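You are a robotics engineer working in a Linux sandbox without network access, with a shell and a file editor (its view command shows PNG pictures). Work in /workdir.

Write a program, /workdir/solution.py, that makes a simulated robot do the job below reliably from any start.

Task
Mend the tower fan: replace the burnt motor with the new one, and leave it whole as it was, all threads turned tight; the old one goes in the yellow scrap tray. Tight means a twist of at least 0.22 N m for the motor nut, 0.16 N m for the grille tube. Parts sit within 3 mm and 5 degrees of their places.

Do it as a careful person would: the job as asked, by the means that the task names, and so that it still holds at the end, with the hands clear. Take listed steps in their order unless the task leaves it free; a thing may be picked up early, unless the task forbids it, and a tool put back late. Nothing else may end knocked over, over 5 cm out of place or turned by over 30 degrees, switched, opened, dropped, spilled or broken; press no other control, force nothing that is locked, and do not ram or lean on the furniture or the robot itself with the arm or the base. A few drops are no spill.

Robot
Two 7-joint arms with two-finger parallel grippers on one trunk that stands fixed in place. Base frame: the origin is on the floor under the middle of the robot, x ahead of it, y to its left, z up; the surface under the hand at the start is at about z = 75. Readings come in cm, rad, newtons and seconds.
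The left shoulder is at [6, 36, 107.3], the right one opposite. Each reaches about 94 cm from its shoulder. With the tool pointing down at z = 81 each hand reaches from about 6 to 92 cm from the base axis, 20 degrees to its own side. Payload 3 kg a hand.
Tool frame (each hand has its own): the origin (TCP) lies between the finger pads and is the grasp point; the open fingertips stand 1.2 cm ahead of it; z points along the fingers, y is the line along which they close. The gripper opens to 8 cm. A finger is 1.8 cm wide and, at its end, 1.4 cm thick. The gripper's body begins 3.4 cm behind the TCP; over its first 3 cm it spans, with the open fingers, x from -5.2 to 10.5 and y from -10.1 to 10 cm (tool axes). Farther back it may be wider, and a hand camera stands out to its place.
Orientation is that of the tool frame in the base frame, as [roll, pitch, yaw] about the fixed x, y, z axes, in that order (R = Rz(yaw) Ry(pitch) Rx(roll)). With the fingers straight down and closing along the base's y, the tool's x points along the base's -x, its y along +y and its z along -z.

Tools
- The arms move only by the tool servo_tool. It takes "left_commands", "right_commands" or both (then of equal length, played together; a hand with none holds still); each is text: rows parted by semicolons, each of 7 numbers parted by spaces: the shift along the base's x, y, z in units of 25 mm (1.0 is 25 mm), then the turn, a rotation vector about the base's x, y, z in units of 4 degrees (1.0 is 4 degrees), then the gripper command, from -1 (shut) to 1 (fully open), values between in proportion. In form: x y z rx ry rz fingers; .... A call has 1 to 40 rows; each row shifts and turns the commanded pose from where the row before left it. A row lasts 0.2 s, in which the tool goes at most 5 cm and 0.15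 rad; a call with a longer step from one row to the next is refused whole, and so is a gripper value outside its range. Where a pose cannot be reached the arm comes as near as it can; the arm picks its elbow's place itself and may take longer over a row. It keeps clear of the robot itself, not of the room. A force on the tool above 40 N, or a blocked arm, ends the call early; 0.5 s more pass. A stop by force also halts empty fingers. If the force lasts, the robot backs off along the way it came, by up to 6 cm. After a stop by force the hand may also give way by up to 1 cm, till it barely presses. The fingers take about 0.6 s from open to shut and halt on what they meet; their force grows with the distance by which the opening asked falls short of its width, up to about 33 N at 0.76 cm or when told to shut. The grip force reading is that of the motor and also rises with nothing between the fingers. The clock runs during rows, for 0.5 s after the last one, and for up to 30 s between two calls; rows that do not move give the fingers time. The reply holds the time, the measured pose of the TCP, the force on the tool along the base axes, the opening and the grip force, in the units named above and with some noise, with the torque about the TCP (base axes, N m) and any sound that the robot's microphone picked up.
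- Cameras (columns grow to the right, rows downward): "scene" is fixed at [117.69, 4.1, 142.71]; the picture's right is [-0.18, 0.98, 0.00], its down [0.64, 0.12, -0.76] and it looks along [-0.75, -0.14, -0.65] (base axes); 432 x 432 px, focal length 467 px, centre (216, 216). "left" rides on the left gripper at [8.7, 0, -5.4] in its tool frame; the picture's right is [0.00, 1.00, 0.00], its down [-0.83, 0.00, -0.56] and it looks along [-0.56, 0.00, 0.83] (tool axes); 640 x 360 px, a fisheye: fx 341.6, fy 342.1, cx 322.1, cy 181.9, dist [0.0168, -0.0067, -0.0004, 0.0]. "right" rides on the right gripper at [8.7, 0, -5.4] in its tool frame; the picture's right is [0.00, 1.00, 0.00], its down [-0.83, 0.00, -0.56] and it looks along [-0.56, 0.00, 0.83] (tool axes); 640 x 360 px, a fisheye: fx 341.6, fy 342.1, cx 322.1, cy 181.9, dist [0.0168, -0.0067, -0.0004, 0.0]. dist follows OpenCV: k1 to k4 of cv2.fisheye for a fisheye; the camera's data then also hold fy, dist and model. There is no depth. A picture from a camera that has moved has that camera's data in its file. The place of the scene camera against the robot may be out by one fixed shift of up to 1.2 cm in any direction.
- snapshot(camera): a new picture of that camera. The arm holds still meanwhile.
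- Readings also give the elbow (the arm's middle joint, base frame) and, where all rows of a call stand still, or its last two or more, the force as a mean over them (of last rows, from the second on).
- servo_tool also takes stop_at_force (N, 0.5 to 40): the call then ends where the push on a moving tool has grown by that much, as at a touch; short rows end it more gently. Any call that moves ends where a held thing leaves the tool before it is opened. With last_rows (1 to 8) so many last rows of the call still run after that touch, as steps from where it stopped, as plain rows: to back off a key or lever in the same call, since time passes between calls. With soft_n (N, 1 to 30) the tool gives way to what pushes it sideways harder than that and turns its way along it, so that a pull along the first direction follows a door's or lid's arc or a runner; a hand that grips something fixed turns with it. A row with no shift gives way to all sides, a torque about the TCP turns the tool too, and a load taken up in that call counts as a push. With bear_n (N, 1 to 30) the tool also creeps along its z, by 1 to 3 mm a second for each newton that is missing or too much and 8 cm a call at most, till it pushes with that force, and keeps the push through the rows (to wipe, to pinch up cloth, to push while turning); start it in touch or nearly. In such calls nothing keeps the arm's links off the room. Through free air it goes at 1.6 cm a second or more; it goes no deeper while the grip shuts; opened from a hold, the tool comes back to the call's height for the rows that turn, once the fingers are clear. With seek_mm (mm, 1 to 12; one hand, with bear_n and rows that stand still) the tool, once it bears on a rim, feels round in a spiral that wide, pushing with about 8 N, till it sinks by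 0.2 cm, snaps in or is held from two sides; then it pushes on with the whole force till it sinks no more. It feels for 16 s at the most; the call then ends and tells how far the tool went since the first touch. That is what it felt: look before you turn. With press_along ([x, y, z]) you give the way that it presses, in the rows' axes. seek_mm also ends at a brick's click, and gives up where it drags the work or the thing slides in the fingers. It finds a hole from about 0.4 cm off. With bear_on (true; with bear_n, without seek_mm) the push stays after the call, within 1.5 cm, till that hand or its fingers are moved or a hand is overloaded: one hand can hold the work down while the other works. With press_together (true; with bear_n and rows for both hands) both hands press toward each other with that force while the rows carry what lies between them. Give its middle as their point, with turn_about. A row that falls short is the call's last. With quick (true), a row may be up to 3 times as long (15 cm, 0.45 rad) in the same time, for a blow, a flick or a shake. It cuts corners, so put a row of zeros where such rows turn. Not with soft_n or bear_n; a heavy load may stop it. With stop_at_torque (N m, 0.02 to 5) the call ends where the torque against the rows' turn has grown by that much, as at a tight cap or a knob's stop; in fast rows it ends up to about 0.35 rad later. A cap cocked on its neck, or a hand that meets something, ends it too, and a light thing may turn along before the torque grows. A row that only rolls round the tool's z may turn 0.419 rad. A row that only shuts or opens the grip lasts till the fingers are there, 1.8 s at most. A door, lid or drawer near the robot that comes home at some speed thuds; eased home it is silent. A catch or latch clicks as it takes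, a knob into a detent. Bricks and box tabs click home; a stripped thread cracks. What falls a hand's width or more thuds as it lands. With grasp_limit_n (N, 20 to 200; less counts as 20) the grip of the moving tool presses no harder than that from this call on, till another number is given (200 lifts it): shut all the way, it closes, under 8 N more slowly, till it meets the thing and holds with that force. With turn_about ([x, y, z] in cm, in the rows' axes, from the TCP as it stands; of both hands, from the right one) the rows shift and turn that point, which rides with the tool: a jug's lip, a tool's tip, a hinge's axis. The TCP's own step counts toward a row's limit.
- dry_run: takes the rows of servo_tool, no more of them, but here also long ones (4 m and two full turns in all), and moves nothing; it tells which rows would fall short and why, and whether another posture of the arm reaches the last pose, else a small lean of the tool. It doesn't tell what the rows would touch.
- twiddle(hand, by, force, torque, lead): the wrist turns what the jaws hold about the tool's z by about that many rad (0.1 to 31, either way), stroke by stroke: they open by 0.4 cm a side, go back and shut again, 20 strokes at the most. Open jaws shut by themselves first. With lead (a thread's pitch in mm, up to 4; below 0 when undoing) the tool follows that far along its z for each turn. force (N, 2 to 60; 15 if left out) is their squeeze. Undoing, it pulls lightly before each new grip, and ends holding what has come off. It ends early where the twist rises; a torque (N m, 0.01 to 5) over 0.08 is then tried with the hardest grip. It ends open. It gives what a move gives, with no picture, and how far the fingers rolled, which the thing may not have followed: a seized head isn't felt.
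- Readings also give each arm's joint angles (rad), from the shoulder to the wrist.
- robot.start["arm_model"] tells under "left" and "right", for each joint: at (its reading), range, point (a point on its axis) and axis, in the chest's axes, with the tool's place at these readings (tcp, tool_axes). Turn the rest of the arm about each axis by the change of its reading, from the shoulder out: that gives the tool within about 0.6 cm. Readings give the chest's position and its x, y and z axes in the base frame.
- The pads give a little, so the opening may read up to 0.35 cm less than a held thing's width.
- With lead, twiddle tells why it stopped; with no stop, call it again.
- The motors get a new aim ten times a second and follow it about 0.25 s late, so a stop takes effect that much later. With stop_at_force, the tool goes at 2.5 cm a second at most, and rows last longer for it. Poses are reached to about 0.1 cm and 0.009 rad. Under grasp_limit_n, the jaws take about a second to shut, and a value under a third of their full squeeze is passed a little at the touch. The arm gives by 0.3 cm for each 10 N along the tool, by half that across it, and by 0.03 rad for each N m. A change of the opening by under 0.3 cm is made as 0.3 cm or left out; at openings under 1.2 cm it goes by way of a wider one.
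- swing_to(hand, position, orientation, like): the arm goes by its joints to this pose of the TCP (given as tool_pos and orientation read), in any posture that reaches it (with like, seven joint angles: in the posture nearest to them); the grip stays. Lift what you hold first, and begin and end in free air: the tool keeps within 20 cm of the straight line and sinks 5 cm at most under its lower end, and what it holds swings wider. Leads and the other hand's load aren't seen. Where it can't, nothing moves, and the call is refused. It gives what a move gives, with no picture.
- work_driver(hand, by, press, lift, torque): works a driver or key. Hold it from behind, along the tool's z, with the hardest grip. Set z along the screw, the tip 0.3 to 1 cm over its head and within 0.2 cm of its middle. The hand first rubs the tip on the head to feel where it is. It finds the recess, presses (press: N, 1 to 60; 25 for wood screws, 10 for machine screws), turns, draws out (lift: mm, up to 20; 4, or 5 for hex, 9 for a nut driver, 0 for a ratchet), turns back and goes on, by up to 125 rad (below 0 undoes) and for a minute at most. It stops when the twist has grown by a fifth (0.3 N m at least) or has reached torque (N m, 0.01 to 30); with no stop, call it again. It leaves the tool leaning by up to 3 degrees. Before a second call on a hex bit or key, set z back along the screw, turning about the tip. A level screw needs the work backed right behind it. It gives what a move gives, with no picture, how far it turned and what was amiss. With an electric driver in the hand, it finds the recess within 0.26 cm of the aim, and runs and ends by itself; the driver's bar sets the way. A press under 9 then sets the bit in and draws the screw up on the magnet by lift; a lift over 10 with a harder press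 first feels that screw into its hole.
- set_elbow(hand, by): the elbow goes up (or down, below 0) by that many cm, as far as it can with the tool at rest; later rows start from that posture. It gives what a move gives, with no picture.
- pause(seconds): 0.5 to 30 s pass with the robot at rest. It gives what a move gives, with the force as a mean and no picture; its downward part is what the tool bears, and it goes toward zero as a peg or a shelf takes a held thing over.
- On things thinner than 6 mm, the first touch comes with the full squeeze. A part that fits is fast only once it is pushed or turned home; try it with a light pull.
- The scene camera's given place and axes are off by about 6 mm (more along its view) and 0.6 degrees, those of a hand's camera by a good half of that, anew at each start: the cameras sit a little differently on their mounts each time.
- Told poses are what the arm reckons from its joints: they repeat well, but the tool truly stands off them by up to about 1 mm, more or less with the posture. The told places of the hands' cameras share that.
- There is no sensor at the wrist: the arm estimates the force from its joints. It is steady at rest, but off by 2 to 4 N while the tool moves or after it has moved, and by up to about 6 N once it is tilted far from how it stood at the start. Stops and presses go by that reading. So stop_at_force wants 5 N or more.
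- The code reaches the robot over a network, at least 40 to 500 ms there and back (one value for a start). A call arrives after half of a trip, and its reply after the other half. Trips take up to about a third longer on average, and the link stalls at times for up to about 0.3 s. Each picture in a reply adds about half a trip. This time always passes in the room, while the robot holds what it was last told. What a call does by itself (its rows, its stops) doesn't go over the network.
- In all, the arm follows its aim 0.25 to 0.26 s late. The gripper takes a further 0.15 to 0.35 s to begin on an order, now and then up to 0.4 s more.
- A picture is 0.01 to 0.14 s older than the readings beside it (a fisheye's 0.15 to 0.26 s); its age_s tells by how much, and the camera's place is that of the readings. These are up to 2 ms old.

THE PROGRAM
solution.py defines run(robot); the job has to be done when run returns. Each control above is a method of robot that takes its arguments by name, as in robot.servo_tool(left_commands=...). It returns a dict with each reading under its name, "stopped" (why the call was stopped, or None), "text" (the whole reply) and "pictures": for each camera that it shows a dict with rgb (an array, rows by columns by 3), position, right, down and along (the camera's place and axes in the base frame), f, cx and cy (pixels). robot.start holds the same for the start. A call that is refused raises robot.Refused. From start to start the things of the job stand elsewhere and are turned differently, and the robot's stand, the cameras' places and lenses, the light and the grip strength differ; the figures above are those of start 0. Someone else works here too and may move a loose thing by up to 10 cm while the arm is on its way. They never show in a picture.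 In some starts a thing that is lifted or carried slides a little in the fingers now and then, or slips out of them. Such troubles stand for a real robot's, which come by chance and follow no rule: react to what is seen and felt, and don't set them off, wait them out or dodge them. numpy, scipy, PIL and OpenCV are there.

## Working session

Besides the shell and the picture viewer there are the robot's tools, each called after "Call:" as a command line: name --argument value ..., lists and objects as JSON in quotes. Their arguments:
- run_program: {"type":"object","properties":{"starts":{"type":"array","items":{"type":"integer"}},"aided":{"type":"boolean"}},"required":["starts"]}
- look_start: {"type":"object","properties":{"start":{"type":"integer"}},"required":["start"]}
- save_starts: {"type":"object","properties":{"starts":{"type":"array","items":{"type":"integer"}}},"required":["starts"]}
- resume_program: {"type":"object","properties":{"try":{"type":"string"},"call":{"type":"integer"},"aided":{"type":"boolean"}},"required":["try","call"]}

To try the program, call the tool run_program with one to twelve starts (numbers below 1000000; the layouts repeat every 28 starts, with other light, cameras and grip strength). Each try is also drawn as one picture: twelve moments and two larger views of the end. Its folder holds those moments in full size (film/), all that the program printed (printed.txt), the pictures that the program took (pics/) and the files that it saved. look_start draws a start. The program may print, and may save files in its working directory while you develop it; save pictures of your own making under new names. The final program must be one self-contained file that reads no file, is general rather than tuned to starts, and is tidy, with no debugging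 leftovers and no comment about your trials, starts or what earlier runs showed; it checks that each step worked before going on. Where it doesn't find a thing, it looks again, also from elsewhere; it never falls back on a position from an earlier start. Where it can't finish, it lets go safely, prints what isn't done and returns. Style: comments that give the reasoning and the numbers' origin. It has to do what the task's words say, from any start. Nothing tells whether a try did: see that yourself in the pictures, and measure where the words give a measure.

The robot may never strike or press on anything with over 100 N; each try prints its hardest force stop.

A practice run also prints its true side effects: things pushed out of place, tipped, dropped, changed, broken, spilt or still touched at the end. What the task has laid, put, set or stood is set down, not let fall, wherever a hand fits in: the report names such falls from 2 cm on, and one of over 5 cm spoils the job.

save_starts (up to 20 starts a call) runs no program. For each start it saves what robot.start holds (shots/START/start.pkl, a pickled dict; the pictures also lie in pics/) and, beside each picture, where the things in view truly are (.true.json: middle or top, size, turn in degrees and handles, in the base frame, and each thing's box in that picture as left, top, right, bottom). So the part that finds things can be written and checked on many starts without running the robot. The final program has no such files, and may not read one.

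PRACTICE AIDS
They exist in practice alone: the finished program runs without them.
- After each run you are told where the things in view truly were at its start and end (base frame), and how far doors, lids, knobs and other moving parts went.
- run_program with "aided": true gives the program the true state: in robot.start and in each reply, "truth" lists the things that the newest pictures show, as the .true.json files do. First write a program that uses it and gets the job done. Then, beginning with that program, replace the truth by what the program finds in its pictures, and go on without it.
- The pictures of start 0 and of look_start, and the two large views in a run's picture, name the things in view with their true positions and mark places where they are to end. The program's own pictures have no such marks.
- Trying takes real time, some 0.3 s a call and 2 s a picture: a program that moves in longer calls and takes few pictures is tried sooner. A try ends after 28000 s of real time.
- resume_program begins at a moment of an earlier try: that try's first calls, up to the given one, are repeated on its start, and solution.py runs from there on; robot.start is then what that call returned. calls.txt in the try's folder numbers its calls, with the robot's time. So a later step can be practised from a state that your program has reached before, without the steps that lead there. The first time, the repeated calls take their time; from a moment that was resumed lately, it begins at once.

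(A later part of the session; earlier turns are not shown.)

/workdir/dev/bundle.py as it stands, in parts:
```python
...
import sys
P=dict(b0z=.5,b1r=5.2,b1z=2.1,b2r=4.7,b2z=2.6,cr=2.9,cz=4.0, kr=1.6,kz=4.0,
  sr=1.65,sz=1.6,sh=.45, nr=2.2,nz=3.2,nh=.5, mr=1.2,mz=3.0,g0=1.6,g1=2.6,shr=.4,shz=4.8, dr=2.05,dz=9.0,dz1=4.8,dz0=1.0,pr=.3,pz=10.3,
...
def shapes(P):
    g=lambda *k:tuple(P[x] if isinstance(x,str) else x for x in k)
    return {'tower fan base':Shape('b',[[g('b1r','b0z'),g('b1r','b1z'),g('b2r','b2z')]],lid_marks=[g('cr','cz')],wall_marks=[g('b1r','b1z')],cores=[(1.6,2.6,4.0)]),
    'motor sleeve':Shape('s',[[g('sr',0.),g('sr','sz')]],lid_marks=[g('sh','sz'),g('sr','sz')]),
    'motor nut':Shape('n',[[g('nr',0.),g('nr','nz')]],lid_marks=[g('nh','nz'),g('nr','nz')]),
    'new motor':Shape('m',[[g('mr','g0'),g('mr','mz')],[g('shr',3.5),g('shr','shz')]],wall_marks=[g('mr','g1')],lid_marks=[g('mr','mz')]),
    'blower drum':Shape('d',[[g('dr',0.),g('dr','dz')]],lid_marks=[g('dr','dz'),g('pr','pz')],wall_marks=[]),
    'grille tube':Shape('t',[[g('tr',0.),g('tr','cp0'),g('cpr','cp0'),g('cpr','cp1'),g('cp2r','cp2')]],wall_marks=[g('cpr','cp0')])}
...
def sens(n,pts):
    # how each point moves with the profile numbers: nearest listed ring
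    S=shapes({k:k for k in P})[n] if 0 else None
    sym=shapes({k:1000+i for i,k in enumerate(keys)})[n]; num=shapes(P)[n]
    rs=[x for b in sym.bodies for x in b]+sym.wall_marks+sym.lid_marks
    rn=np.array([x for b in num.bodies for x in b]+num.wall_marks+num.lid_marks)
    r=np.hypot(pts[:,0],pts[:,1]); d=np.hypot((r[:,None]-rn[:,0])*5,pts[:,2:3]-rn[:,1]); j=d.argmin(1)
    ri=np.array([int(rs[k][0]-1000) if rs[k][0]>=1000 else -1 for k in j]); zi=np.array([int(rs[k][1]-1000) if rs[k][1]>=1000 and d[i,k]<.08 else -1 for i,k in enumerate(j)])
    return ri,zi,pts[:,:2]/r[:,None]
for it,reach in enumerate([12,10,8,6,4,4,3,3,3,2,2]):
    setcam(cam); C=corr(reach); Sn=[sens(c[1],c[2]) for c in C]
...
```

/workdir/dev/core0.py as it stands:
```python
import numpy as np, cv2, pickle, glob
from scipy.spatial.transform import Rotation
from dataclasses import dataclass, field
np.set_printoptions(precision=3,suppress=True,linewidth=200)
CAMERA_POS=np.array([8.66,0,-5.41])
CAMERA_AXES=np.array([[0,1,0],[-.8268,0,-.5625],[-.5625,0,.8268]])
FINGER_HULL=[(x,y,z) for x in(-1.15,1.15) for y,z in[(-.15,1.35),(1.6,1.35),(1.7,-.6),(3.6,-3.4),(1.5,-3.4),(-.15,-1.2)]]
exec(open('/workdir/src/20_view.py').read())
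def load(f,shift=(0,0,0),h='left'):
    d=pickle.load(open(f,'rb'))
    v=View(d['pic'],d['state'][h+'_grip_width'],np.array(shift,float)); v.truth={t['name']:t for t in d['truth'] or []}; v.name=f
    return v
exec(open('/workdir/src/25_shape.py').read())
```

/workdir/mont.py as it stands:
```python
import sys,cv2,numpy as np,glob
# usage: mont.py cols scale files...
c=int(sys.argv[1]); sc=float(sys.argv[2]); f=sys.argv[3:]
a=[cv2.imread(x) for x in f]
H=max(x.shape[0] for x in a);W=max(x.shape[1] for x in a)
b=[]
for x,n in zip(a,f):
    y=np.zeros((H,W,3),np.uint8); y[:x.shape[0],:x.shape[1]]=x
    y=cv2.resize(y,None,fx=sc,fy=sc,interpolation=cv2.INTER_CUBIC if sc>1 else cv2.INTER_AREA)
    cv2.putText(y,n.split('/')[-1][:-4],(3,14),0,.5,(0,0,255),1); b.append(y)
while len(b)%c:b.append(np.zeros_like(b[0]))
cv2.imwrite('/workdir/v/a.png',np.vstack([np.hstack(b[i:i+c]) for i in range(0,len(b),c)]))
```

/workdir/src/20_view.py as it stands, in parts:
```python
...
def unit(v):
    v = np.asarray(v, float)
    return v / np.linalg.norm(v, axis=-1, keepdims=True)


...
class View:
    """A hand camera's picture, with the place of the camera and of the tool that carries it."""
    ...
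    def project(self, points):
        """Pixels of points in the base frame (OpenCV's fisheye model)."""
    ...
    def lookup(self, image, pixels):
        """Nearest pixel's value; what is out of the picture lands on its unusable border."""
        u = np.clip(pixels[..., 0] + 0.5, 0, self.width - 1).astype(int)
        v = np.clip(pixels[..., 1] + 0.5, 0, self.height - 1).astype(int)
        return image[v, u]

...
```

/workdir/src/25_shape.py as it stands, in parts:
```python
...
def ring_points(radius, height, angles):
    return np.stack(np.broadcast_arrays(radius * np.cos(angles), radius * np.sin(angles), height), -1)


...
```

View /workdir/v/a.png

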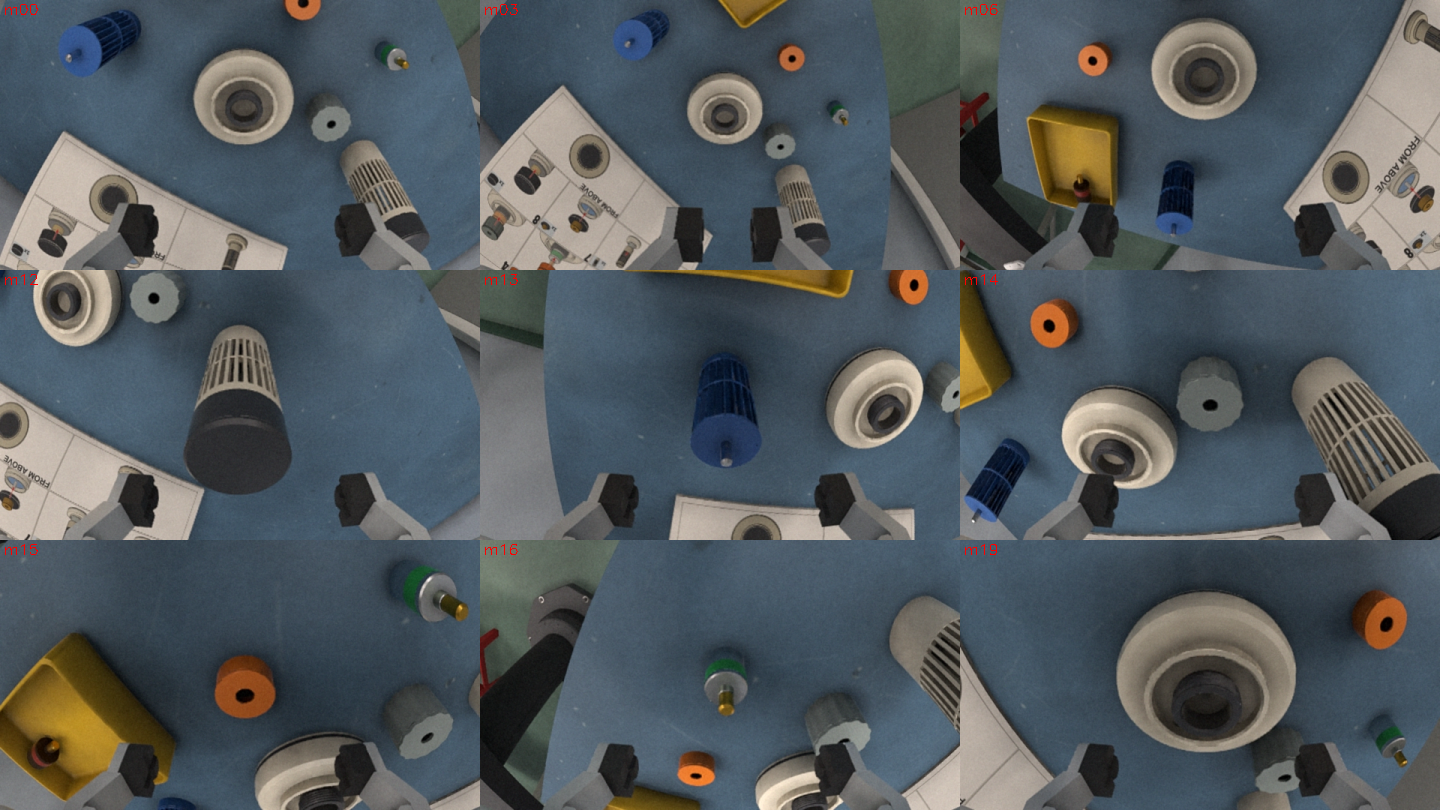

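```bash
cd /workdir; ls shots/0 shots/0/pics; mkdir -p v/t; for i in $(seq 0 19); do cp shots/$i/pics/000_left.png v/t/L$i.png; done; python3 mont.py 4 0.62 $(for i in $(seq 0 19); do echo v/t/L$i.png; done)
```

```text
shots/0:
pics
start.pkl

shots/0/pics:
000_left.json
000_left.png
000_left.true.json
000_right.json
000_right.png
000_right.true.json
000_scene.json
000_scene.png
000_scene.true.json
```

View /workdir/v/a.png

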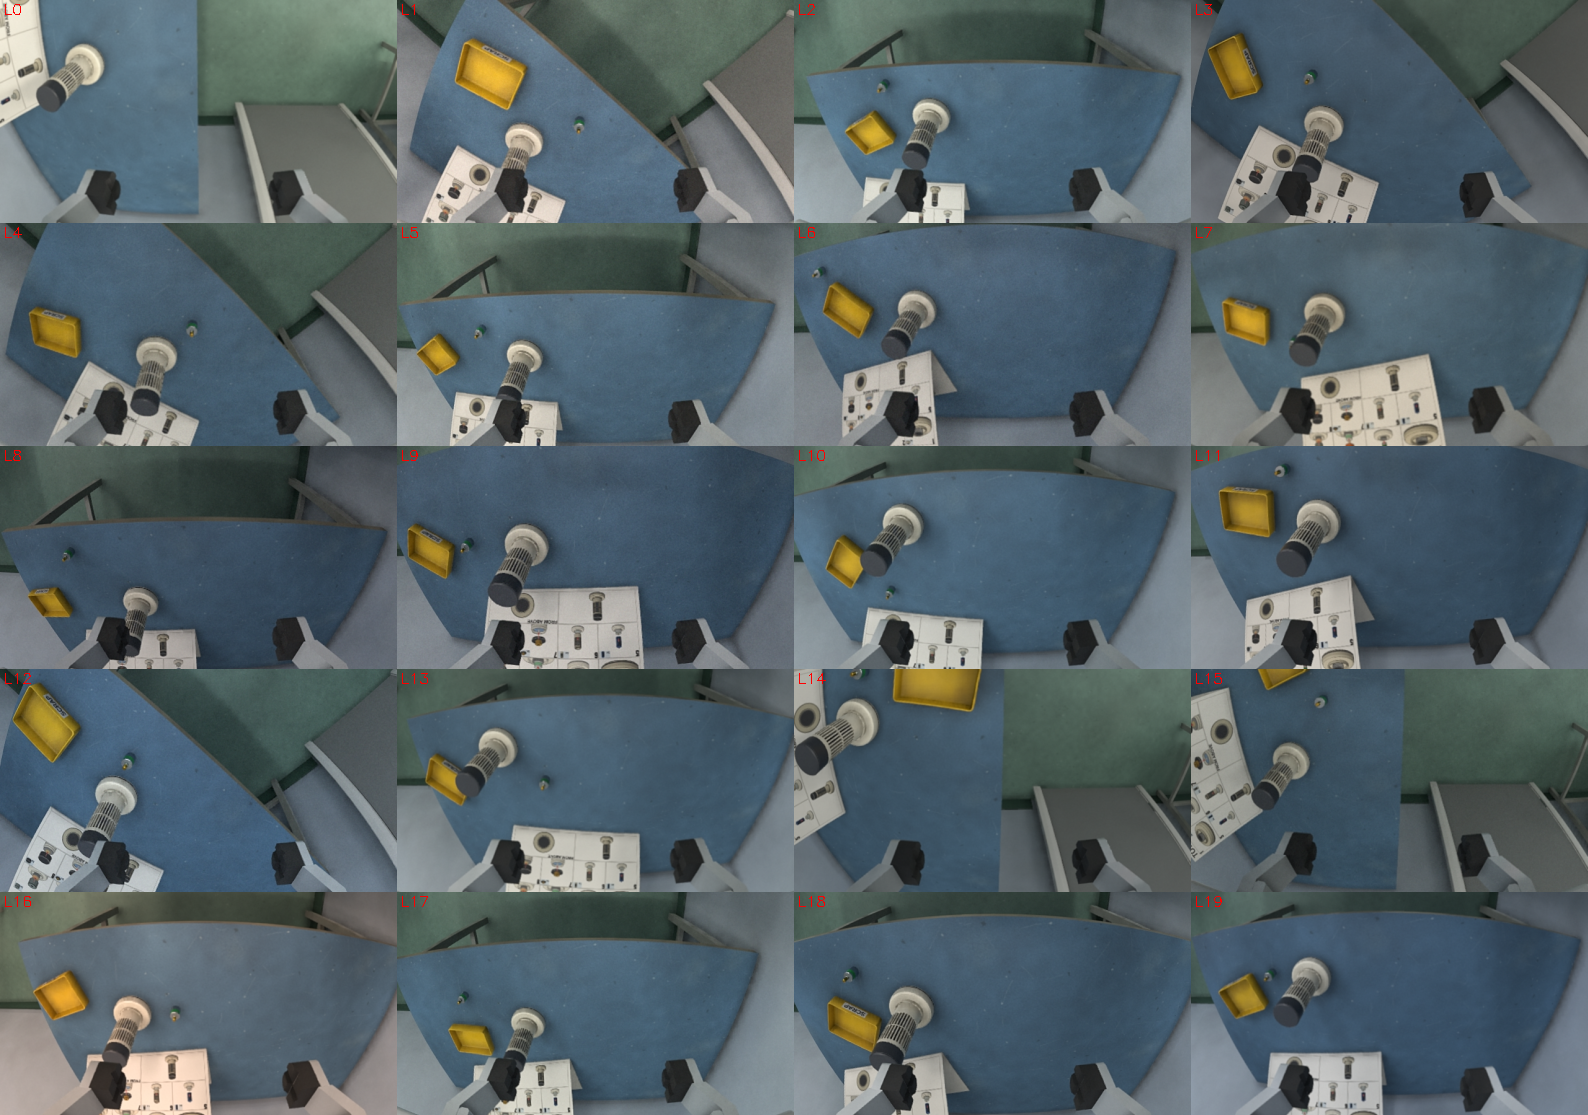

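```bash
cd /workdir; cat > dev/col.py <<'E'
exec(open('/workdir/dev/core0.py').read())
import json
def feat(rgb):
    L=np.log(cv2.GaussianBlur(rgb,(0,0),1.0)+3)
    return np.stack([L[...,0]-L[...,1],L[...,2]-L[...,1],L.mean(-1)],-1)
def table(F):
    b=F[...,1]-F[...,0]
    m=b>np.percentile(b,85)-.15
    return np.median(F[m],0)
def samp(v,F,c,r,z,lid=False):
    a=np.linspace(0,2*np.pi,24,endpoint=False); p=ring_points(r,z,a)+[*c[:2],0]
    if not lid:
        k=(unit(v.eye-p)*ring_points(1,0,a)).sum(1)>.3; p=p[k]
    px=v.project(p); k=v.lookup(v.usable,px)>0
    return v.lookup(F,px)[k]
out={}
for s in range(40):
    st=pickle.load(open(f'/workdir/shots/{s}/start.pkl','rb'))
    T={}
    for c in('scene','left','right'):
        T.update({t['name']:t for t in json.load(open(f'/workdir/shots/{s}/pics/000_{c}.true.json'))['things']})
    for h in('left','right'):
        v=View(st['pictures'][h],8,np.zeros(3)); F=feat(v.rgb); t=table(F); F=F-t
        if s<14: print(s,h,t,end=' | ' if h=='left' else '\n')
        f=T['tower fan base']['centre']; m=T['new motor']['centre']; y=T['yellow scrap tray']; y=y.get('centre') or y['top']
        for n,a in dict(cream=(f,4.2,77.6,1),cap=(f,1.5,92.9,1),green=(m,1.2,77.1),tray=(y,3,77,1),table=(m,5,75,1)).items():
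            x=samp(v,F,*a)
            if len(x)>3: out.setdefault(n,[]).append(np.median(x,0))
for n,x in out.items(): print(n,len(x),'\n',np.percentile(x,[5,25,50,75,95],axis=0).T)
cam=pickle.load(open('/workdir/dev/cam1.pkl','rb'))
V=[load(f,cam[:3]) for f in sorted(glob.glob('/workdir/runs/021_start1/m??.pkl'))]
T={}
for v in V: T.update(v.truth)
print(list(T))
out={}
for v in V:
    F=feat(v.rgb); t=table(F); F=F-t; print(t,end='')
    g=lambda n:T[n]['centre']
    for n,a in dict(cream=(g('tower fan base'),4.2,77.6,1),well=(g('tower fan base'),2.3,77.6,1),sock=(g('tower fan base'),1.45,79,1),cap=(g('grille tube'),1.5,90.3,1),capside=(g('grille tube'),2.9,88.8),tubeside=(g('grille tube'),2.8,76.3),grille=(g('grille tube'),2.8,82),green=(g('new motor'),1.2,77.1),mtop=(g('new motor'),.85,77.9,1),brass=(g('new motor'),.37,79.2),
        nut=(g('motor nut'),1.4,78.16,1),nutside=(g('motor nut'),2.2,76.5),sl=(g('motor sleeve'),1.1,76.55,1),slside=(g('motor sleeve'),1.65,75.8),drum=(g('blower drum'),1.3,83.6,1),drumside=(g('blower drum'),2,80),btop=(g('burnt motor'),.85,78.3,1),bband=(g('burnt motor'),1.2,77.5),table=(g('new motor'),5,75,1)).items():
        x=samp(v,F,*a)
        if len(x)>3: out.setdefault(n,[]).append(np.median(x,0))
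print()
for n,x in out.items(): print(n,len(x),*np.percentile(x,[10,50,90],axis=0).T.round(2))
E
python3 dev/col.py; grep -m40 move runs/019_start1/printed.txt | cut -c1-150 | head -12
```

```text
0 left [-0.256  0.128  4.713] | 0 right [-0.225  0.134  4.876]
1 left [-0.232  0.158  4.712] | 1 right [-0.234  0.194  4.829]
2 left [-0.301  0.171  4.601] | 2 right [-0.279  0.128  4.564]
3 left [-0.257  0.165  4.427] | 3 right [-0.266  0.179  4.366]
4 left [-0.275  0.167  4.519] | 4 right [-0.305  0.164  4.423]
5 left [-0.267  0.159  4.593] | 5 right [-0.298  0.169  4.467]
6 left [-0.267  0.181  4.494] | 6 right [-0.292  0.171  4.648]
7 left [-0.232  0.115  4.529] | 7 right [-0.256  0.138  4.519]
8 left [-0.273  0.201  4.328] | 8 right [-0.287  0.185  4.329]
9 left [-0.271  0.191  4.429] | 9 right [-0.328  0.214  4.582]
10 left [-0.295  0.178  4.545] | 10 right [-0.312  0.173  4.394]
11 left [-0.285  0.19   4.352] | 11 right [-0.334  0.225  4.494]
12 left [-0.331  0.233  4.552] | 12 right [-0.344  0.247  4.443]
13 left [-0.283  0.165  4.504] | 13 right [-0.317  0.187  4.678]
cream 80 
 [[ 0.281  0.297  0.303  0.308  0.313]
 [-0.276 -0.271 -0.268 -0.263 -0.253]
 [ 0.394  0.535  0.577  0.611  0.644]]
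cap 65 
 [[ 0.205  0.219  0.223  0.232  0.24 ]
 [-0.122 -0.116 -0.11  -0.102 -0.094]
 [-0.357 -0.307 -0.274 -0.244 -0.217]]
green 71 
 [[-0.682 -0.492 -0.331 -0.181  0.117]
 [-0.58  -0.468 -0.353 -0.214 -0.079]
 [-0.687 -0.589 -0.509 -0.349 -0.082]]
tray 77 
 [[ 0.454  0.481  0.492  0.498  0.505]
 [-1.508 -1.422 -1.359 -1.272 -1.153]
 [ 0.011  0.097  0.138  0.186  0.245]]
table 78 
 [[-0.008  0.005  0.012  0.025  0.072]
 [-0.038 -0.013 -0.008 -0.003  0.002]
 [-0.061 -0.016  0.018  0.049  0.133]]
['tower fan base', 'new motor', 'motor sleeve', 'blower drum', 'motor nut', 'grille tube', 'top cap', 'burnt motor', 'yellow scrap tray', 'tower fan leaflet']
[-0.228  0.156  4.477][-0.216  0.149  4.395][-0.208  0.146  4.459][-0.224  0.154  4.397][-0.228  0.156  4.445][-0.216  0.148  4.472][-0.204  0.142  4.421][-0.183  0.135  4.551][-0.18   0.134  4.544][-0.183  0.138  4.486][-0.193  0.139  4.475][-0.224  0.154  4.456][-0.228  0.155  4.522][-0.225  0.155  4.415][-0.216  0.148  4.474][-0.212  0.146  4.293][-0.21   0.147  4.487][-0.218  0.149  4.513][-0.221  0.151  4.368][-0.218  0.148  4.362]
cream 20 [0.26 0.29 0.3 ] [-0.27 -0.26 -0.25] [0.5  0.65 0.82]
well 19 [0.26 0.29 0.3 ] [-0.28 -0.26 -0.25] [-0.15  0.09  0.38]
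sock 19 [0.22 0.23 0.26] [-0.17 -0.14 -0.13] [-0.54 -0.34 -0.22]
tubeside 13 [0.23 0.28 0.29] [-0.26 -0.25 -0.23] [-0.05  0.18  0.26]
grille 11 [0.24 0.3  0.31] [-0.29 -0.27 -0.25] [-0.16  0.04  0.12]
green 12 [-1.03 -0.95 -0.85] [-0.77 -0.73 -0.61] [-1.02 -0.86 -0.61]
mtop 12 [0.2  0.23 0.24] [-0.18 -0.16 -0.15] [0.08 0.32 0.71]
brass 10 [0.27 0.32 0.36] [-1.12 -0.98 -0.87] [-0.83 -0.65 -0.48]
nut 18 [0.15 0.18 0.2 ] [-0.19 -0.18 -0.17] [0.28 0.42 0.52]
nutside 14 [0.1  0.16 0.17] [-0.17 -0.16 -0.14] [-0.69 -0.36 -0.13]
sl 17 [0.73 0.83 0.86] [-1.05 -0.97 -0.7 ] [0.07 0.25 0.36]
drum 12 [-0.22 -0.2  -0.11] [0.28 0.32 0.33] [-0.    0.04  0.11]
drumside 13 [-0.49 -0.39 -0.32] [0.37 0.41 0.58] [-1.6  -0.98 -0.67]
table 16 [-0.01  0.01  0.02] [-0.01 -0.    0.01] [-0.07  0.05  0.1 ]
slside 13 [0.8  0.83 0.88] [-1.1  -0.92 -0.8 ] [-1.11 -0.93 -0.66]
btop 10 [0.48 0.54 0.68] [-1.18 -0.67 -0.48] [-0.94 -0.7  -0.32]
bband 10 [0.67 0.84 0.87] [-1.11 -0.95 -0.84] [-1.84 -1.61 -1.32]
capside 5 [0.15 0.17 0.18] [-0.11 -0.09 -0.09] [-0.89 -0.74 -0.69]
cap 4 [0.2  0.22 0.22] [-0.12 -0.11 -0.1 ] [-0.54 -0.33 -0.2 ]
508.7 move l [74.01, 4.0, 97.9] yaw -21 F [1.3, 0.3, -1.0] T [0.06, 0.08, 0.08] w 7.99 0.0 
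511.1 move l [82.97, 20.41, 96.98] yaw 40 F [0.3, 0.1, -1.7] T [-0.05, -0.03, -0.05] w 7.99 0.0 
512.9 move l [83.05, 20.5, 87.36] yaw 40 F [-0.3, 0.8, -0.5] T [-0.33, -0.03, 0.05] w 7.99 0.1 
515.0 move l [83.09, 20.48, 87.27] yaw 40 F [-0.2, 0.9, 0.1] T [-0.3, -0.1, -0.02] w 5.63 33.6 
517.2 move l [83.07, 20.47, 95.3] yaw 40 F [-0.3, 0.0, -2.6] T [0.04, 0.04, -0.19] w 5.63 33.1 
518.6 move l [80.01, 17.96, 106.52] yaw 40 F [0.4, 0.3, -1.5] T [-0.04, -0.01, 0.07] w 5.63 32.3 
520.0 move l [74.67, 4.46, 106.44] yaw 60 F [0.2, 0.6, -2.3] T [-0.07, -0.12, 0.05] w 5.63 32.8 
523.6 move l [74.61, 4.4, 93.05] yaw 60 F [-0.1, -0.5, -0.6] T [0.07, -0.04, -0.11] w 5.63 33.0 
527.2 move l [74.63, 4.46, 90.5] yaw 60 F [-0.2, 2.4, -0.9] T [-0.14, 0.02, 0.0] w 5.63 33.1 stopped in row 14 (left hand): the force on the tool chan
529.4 move l [74.65, 4.46, 90.5] yaw 60 F [-1.9, 4.5, 5.8] T [-0.1, 0.13, -0.03] w 5.63 32.7 
531.8 move l [74.77, 4.39, 90.46] yaw 14 F [2.6, 1.0, 4.3] T [-0.04, 0.09, -0.03] w 5.63 33.2 
534.4 move l [74.79, 4.36, 90.42] yaw -31 F [1.9, 0.9, 4.4] T [0.03, 0.15, 0.14] w 5.63 33.0 
```

```bash
cd /workdir; cat > dev/col2.py <<'E'
exec(open('/workdir/dev/col.py').read().split('out={}')[0])
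import matplotlib; matplotlib.use('Agg')
E
python3 dev/col2.py 2>&1 | tail -1; cat > dev/col2.py <<'E'
exec(open('/workdir/dev/col.py').read().split('out={}')[0])
pts={0:dict(floor=(480,80),wall=(340,300),wall2=(20,250),mach=(480,230),leaf=(20,100),pad=(165,300),fing=(110,345)),
 2:dict(floor=(330,60),wall=(600,290),wall2=(30,260),leaf=(150,300),pad=(190,300)),
 6:dict(wall=(600,300),wall2=(320,335),wall3=(25,250),leaf=(130,240)),9:dict(wall=(610,290),wall2=(20,290),leaf=(300,240)),
 8:dict(floor=(300,60),floor2=(60,30),wall=(610,290),wall2=(20,320),wall3=(590,60)),
 16:dict(floor=(60,20),wall=(610,290),wall2=(20,280),leaf=(300,290)),12:dict(floor=(480,60),floor2=(400,130),wall=(570,280),wall2=(15,230)),19:dict(wall=(610,290),wall2=(340,340))}
for s,d in pts.items():
    st=pickle.load(open(f'/workdir/shots/{s}/start.pkl','rb')); v=View(st['pictures']['left'],8,np.zeros(3)); F=feat(v.rgb); F-=table(F)
    print(s,{k:np.median(F[y-3:y+4,x-3:x+4],(0,1)).round(2).tolist() for k,(x,y) in d.items()})
    px=v.project(np.array([[70,30,75.]]))[0].astype(int); print('   noise',F[px[1]-10:px[1]+10,px[0]-10:px[0]+10].std((0,1)), v.rgb[px[1],px[0]])
E
python3 dev/col2.py
```

```text
ModuleNotFoundError: No module named 'matplotlib'
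0 {'floor': [0.07999999821186066, -0.2800000011920929, 0.009999999776482582], 'wall': [0.1899999976158142, -0.11999999731779099, 0.12999999523162842], 'wall2': [0.1899999976158142, -0.10999999940395355, 0.36000001430511475], 'mach': [0.2199999988079071, -0.1899999976158142, -0.05999999865889549], 'leaf': [0.2800000011920929, -0.20999999344348907, 0.6499999761581421], 'pad': [0.23999999463558197, -0.1599999964237213, -0.8100000023841858], 'fing': [0.20999999344348907, -0.1599999964237213, 0.03999999910593033]}
   noise [0.003 0.003 0.013] [106. 127. 110.]
2 {'floor': [0.03999999910593033, -0.27000001072883606, -0.3799999952316284], 'wall': [0.20999999344348907, -0.10999999940395355, 0.3400000035762787], 'wall2': [0.23000000417232513, -0.15000000596046448, 0.44999998807907104], 'leaf': [0.2800000011920929, -0.20999999344348907, 0.41999998688697815], 'pad': [0.2800000011920929, -0.1899999976158142, -0.6700000166893005]}
   noise [0.011 0.007 0.025] [ 84. 110. 130.]
6 {'wall': [0.1899999976158142, -0.10999999940395355, 0.33000001311302185], 'wall2': [0.1899999976158142, -0.10999999940395355, 0.33000001311302185], 'wall3': [0.20999999344348907, -0.15000000596046448, 0.4000000059604645], 'leaf': [0.28999999165534973, -0.23000000417232513, 0.7300000190734863]}
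   noise [0.01  0.007 0.017] [ 80. 103. 121.]
9 {'wall': [0.1899999976158142, -0.10999999940395355, 0.25999999046325684], 'wall2': [0.2199999988079071, -0.15000000596046448, 0.5], 'leaf': [0.28999999165534973, -0.2199999988079071, 0.7200000286102295]}
   noise [0.009 0.008 0.017] [ 75.  97. 114.]
8 {'floor': [0.029999999329447746, -0.27000001072883606, -0.3499999940395355], 'floor2': [0.10000000149011612, -0.27000001072883606, 0.15000000596046448], 'wall': [0.20000000298023224, -0.10999999940395355, 0.33000001311302185], 'wall2': [0.23000000417232513, -0.15000000596046448, 0.6000000238418579], 'wall3': [0.2199999988079071, -0.14000000059604645, 0.1599999964237213]}
   noise [0.011 0.007 0.016] [56. 75. 92.]
16 {'floor': [0.09000000357627869, -0.2800000011920929, 0.029999999329447746], 'wall': [0.20000000298023224, -0.11999999731779099, 0.3400000035762787], 'wall2': [0.2199999988079071, -0.15000000596046448, 0.4699999988079071], 'leaf': [0.2800000011920929, -0.2199999988079071, 0.7699999809265137]}
   noise [0.006 0.005 0.014] [ 85.  99. 113.]
12 {'floor': [0.05999999865889549, -0.2800000011920929, -0.07999999821186066], 'floor2': [0.029999999329447746, -0.25999999046325684, -0.44999998807907104], 'wall': [0.20000000298023224, -0.11999999731779099, 0.18000000715255737], 'wall2': [-0.009999999776482582, 0.009999999776482582, -0.17000000178813934]}
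   noise [0.009 0.008 0.02 ] [ 65.  94. 119.]
19 {'wall': [0.20999999344348907, -0.10999999940395355, 0.4699999988079071], 'wall2': [0.20999999344348907, -0.10999999940395355, 0.27000001072883606]}
   noise [0.007 0.004 0.012] [ 63.  85. 107.]
```

```bash
cd /workdir; python3 - <<'E'
import cv2,numpy as np
a=cv2.imread('runs/021_start1/m19.png')[50:310,190:470]; b=cv2.imread('runs/021_start1/m14.png')[90:350,90:370]
cv2.imwrite('v/a.png',cv2.resize(np.hstack([a,b]),None,fx=2.8,fy=2.8,interpolation=cv2.INTER_CUBIC))
E
ls runs/01[0-9]_start1/*.pkl runs/00*/*.pkl runs/020*/*.pkl | tr '\n' ' ' | sed 's/runs\///g; s/_start1//g'; grep -n "" runs/021_start1/calls.txt | tail -3; python3 -c "
import pickle
st=pickle.load(open('/workdir/shots/0/start.pkl','rb')); print(st.keys()); print({k:v for k,v in st['pictures']['left'].items() if k!='rgb'}); print(st['arm_model']['left'])"
```

```text
003_start0/leaf0.pkl 003_start0/leaf1.pkl 003_start0/leaf2.pkl 003_start0/leaf3.pkl 003_start0/leaf4.pkl 003_start0/leaf5.pkl 003_start0/leaf6.pkl 003_start0/leaf7.pkl 004/a0.pkl 004/a1.pkl 004/a2.pkl 004/a3.pkl 004/a4.pkl 005/b0.pkl 005/b1.pkl 005/b2.pkl 005/b3.pkl 005/b4.pkl 005/b5.pkl 006/c0.pkl 006/c1.pkl 006/c2.pkl 006/c3.pkl 008/c1.pkl 008/c2.pkl 008/c3.pkl 008/c4.pkl 009/e0.pkl 009/e1.pkl 009/e2.pkl 009/e3.pkl 009/e4.pkl 009/e5.pkl 009/e6.pkl 010/g0.pkl 010/g1.pkl 010/g2.pkl 010/g3.pkl 011/g0.pkl 011/g1.pkl 011/g2.pkl 011/g3.pkl 011/g4.pkl 011/g5.pkl 012/h0.pkl 012/h1.pkl 012/h2.pkl 012/h3.pkl 012/h4.pkl 013/i0.pkl 013/i1.pkl 013/i2.pkl 013/i3.pkl 013/i4.pkl 013/i5.pkl 014/j0.pkl 014/j1.pkl 014/j2.pkl 014/j3.pkl 014/j4.pkl 014/j5.pkl 014/j6.pkl 014/j7.pkl 015/k0.pkl 015/k1.pkl 015/k2.pkl 015/k3.pkl 015/k4.pkl 015/x.pkl 018/k0.pkl 018/k1.pkl 018/k2.pkl 018/k3.pkl 018/k4.pkl 018/k5.pkl 018/k6.pkl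 018/x.pkl 019/k3.pkl 019/k4.pkl 019/k5.pkl 019/k6.pkl 019/x.pkl 020/x.pkl 163:163 391.3 s servo_tool
164:164 393.2 s servo_tool
165:165 393.2 s snapshot
dict_keys(['stopped', 'text', 'time', 'left_tool_pos', 'left_orientation', 'left_ft_force', 'left_ft_torque', 'left_grip_width', 'left_gripper_force', 'left_joint angles', 'left_elbow', 'right_tool_pos', 'right_orientation', 'right_ft_force', 'right_ft_torque', 'right_grip_width', 'right_gripper_force', 'right_joint angles', 'right_elbow', 'chest position', 'chest axes', 'pictures', 'arm_model'])
{'position': array([ 58.03,  15.6 , 121.19]), 'right': array([-6.e-04,  1.e+00,  9.e-04]), 'down': array([0.8268, 0.    , 0.5626]), 'along': array([ 0.5626,  0.0011, -0.8268]), 'f': 341.6, 'cx': 322.1, 'cy': 181.9, 'fy': 342.1, 'dist': array([ 0.0168, -0.0067, -0.0004,  0.    ]), 'model': 'fisheye', 'age_s': 0.164}
{'at': [0.24033, 0.25063, 0.09704, 1.51477, -0.02513, 1.37706, 0.33929], 'range': [[-2.86234, 2.86234], [-1.72788, 1.72788], [-2.86234, 2.86234], [0.10472, 3.03687], [-2.86234, 2.86234], [-0.57596, 3.12414], [-3.64774, 2.07694]], 'point': [[6.0, 36.0, 0.0], [6.0, 36.0, 0.0], [13.61, 34.13, 30.61], [21.15, 31.46, 28.57], [58.25, 18.6, 29.28], [58.25, 18.6, 29.28], [66.55, 15.67, 18.59]], 'axis': [[0.0, 0.0, -1.0], [0.238, 0.9713, 0.0], [-0.241, 0.0591, -0.9687], [0.328, 0.9444, -0.024], [-0.9255, 0.3264, 0.1923], [0.3327, 0.943, 0.0006], [-0.0004, -0.0005, 1.0]], 'slides': [False, False, False, False, False, False, False], 'tcp': [66.56, 15.68, 8.59], 'tool_axes': [[-1.0, -0.0001, -0.0004], [-0.0001, 1.0, 0.0005], [0.0004, 0.0005, -1.0]]}
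```

View /workdir/v/a.png

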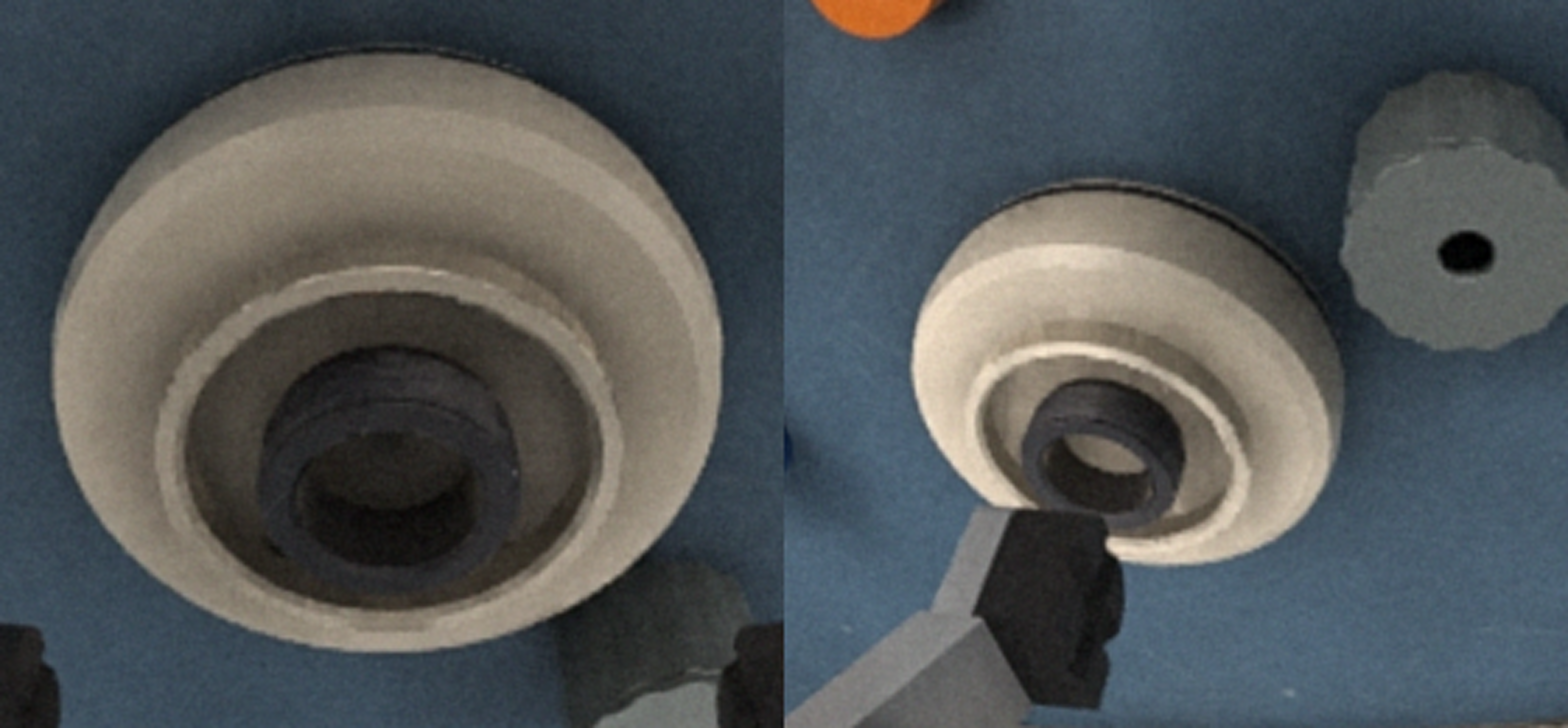

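```bash
cd /workdir; python3 - <<'E'
s=open('dev/bundle.py').read()
s=s.replace("P=dict(b0z=.5,b1r=5.2,b1z=2.1,b2r=4.7,b2z=2.6,cr=2.9,cz=4.0,","P=dict(b0r=5.2,b0z=.3,b1r=5.2,b1z=2.15,b2r=4.8,b2z=2.6,cr=2.9,cz=3.3,")
s=s.replace("[[g('b1r','b0z'),g('b1r','b1z'),g('b2r','b2z')]]","[[g('b0r','b0z'),g('b1r','b1z'),g('b2r','b2z')]]")
s=s.replace("zi=np.array([int(rs[k][1]-1000) if rs[k][1]>=1000 and d[i,k]<.08","zi=np.array([int(rs[k][1]-1000) if rs[k][1]>=1000 and d[i,k]<.12")
s=s.replace("[12,10,8,6,4,4,3,3,3,2,2]","[12,10,8,6,4,3,3,2,2,2,2]")
open('dev/bundle.py','w').write(s)
E
time python3 dev/bundle.py | tail -4
```

```text
2 [ 0.022 -0.224 -0.202] [-0.013  0.061  0.135] 0.3073503971099967
2 [ 0.022 -0.225 -0.203] [-0.013  0.061  0.133] 0.3062142224294745
{'b0r': 5.19, 'b0z': 0.62, 'b1r': 5.01, 'b1z': 2.36, 'b2r': 5.18, 'b2z': 1.78, 'cr': 2.9, 'cz': 3.21, 'kr': 1.6, 'kz': 4.0, 'sr': 1.65, 'sz': 1.56, 'sh': 0.46, 'nr': 2.21, 'nz': 3.17, 'nh': 0.45, 'mr': 1.21, 'mz': 2.94, 'g0': 1.62, 'g1': 2.93, 'shr': 0.37, 'shz': 4.69, 'dr': 2.03, 'dz': 8.61, 'dz1': 4.8, 'dz0': 1.0, 'pr': 0.3, 'pz': 10.09, 'tr': 2.81, 'cpr': 2.87, 'cp0': 12.34, 'cp1': 15.11, 'cp2r': 3.55, 'cp2': 14.5}
{'tower fan base': array([0.08, 0.08]), 'motor sleeve': array([0.07, 0.04]), 'motor nut': array([0.05, 0.06]), 'new motor': array([0.12, 0.06]), 'blower drum': array([0.11, 0.08]), 'grille tube': array([0.12, 0.04])}
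real	0m7.602s
user	0m8.614s
sys	0m0.230s
```

View /workdir/v/a.png

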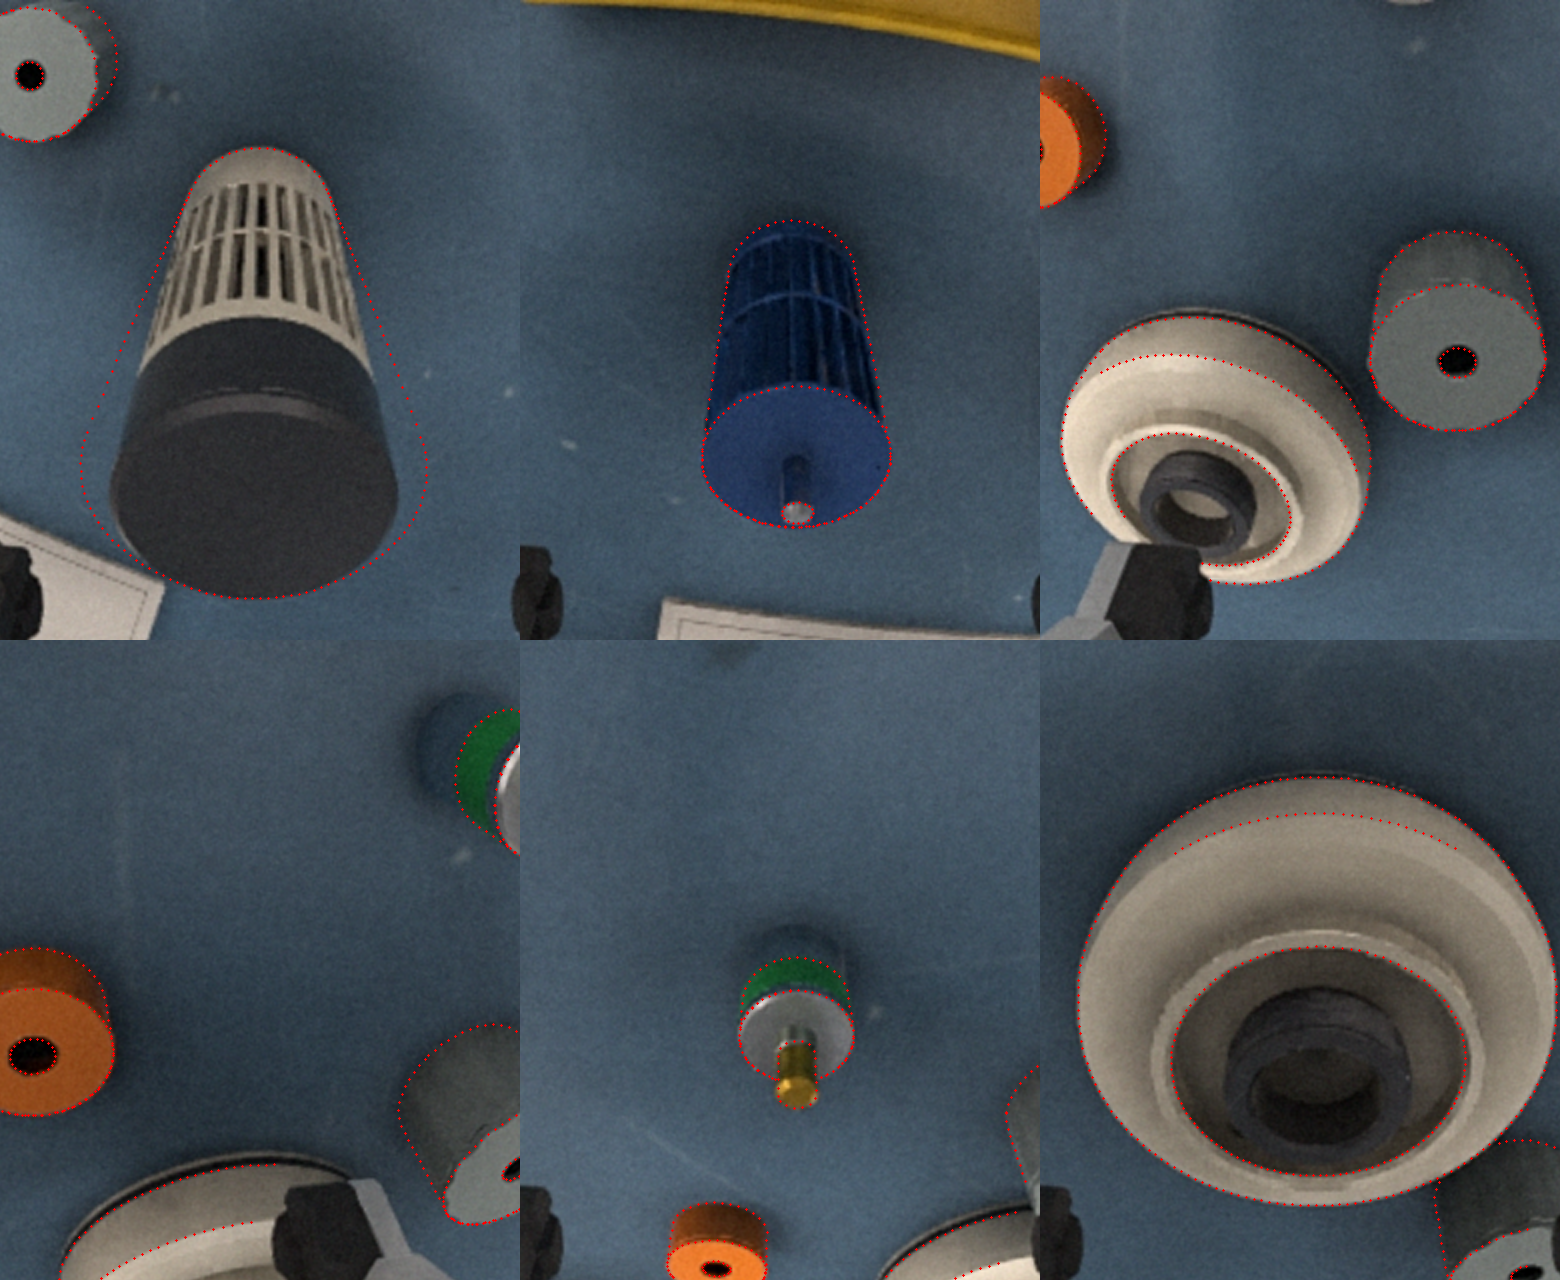

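```bash
cd /workdir; python3 mont.py 4 0.92 shots/{0,1,4,8,12,16,20,21}/pics/000_scene.png
```

```text
(no output)
```

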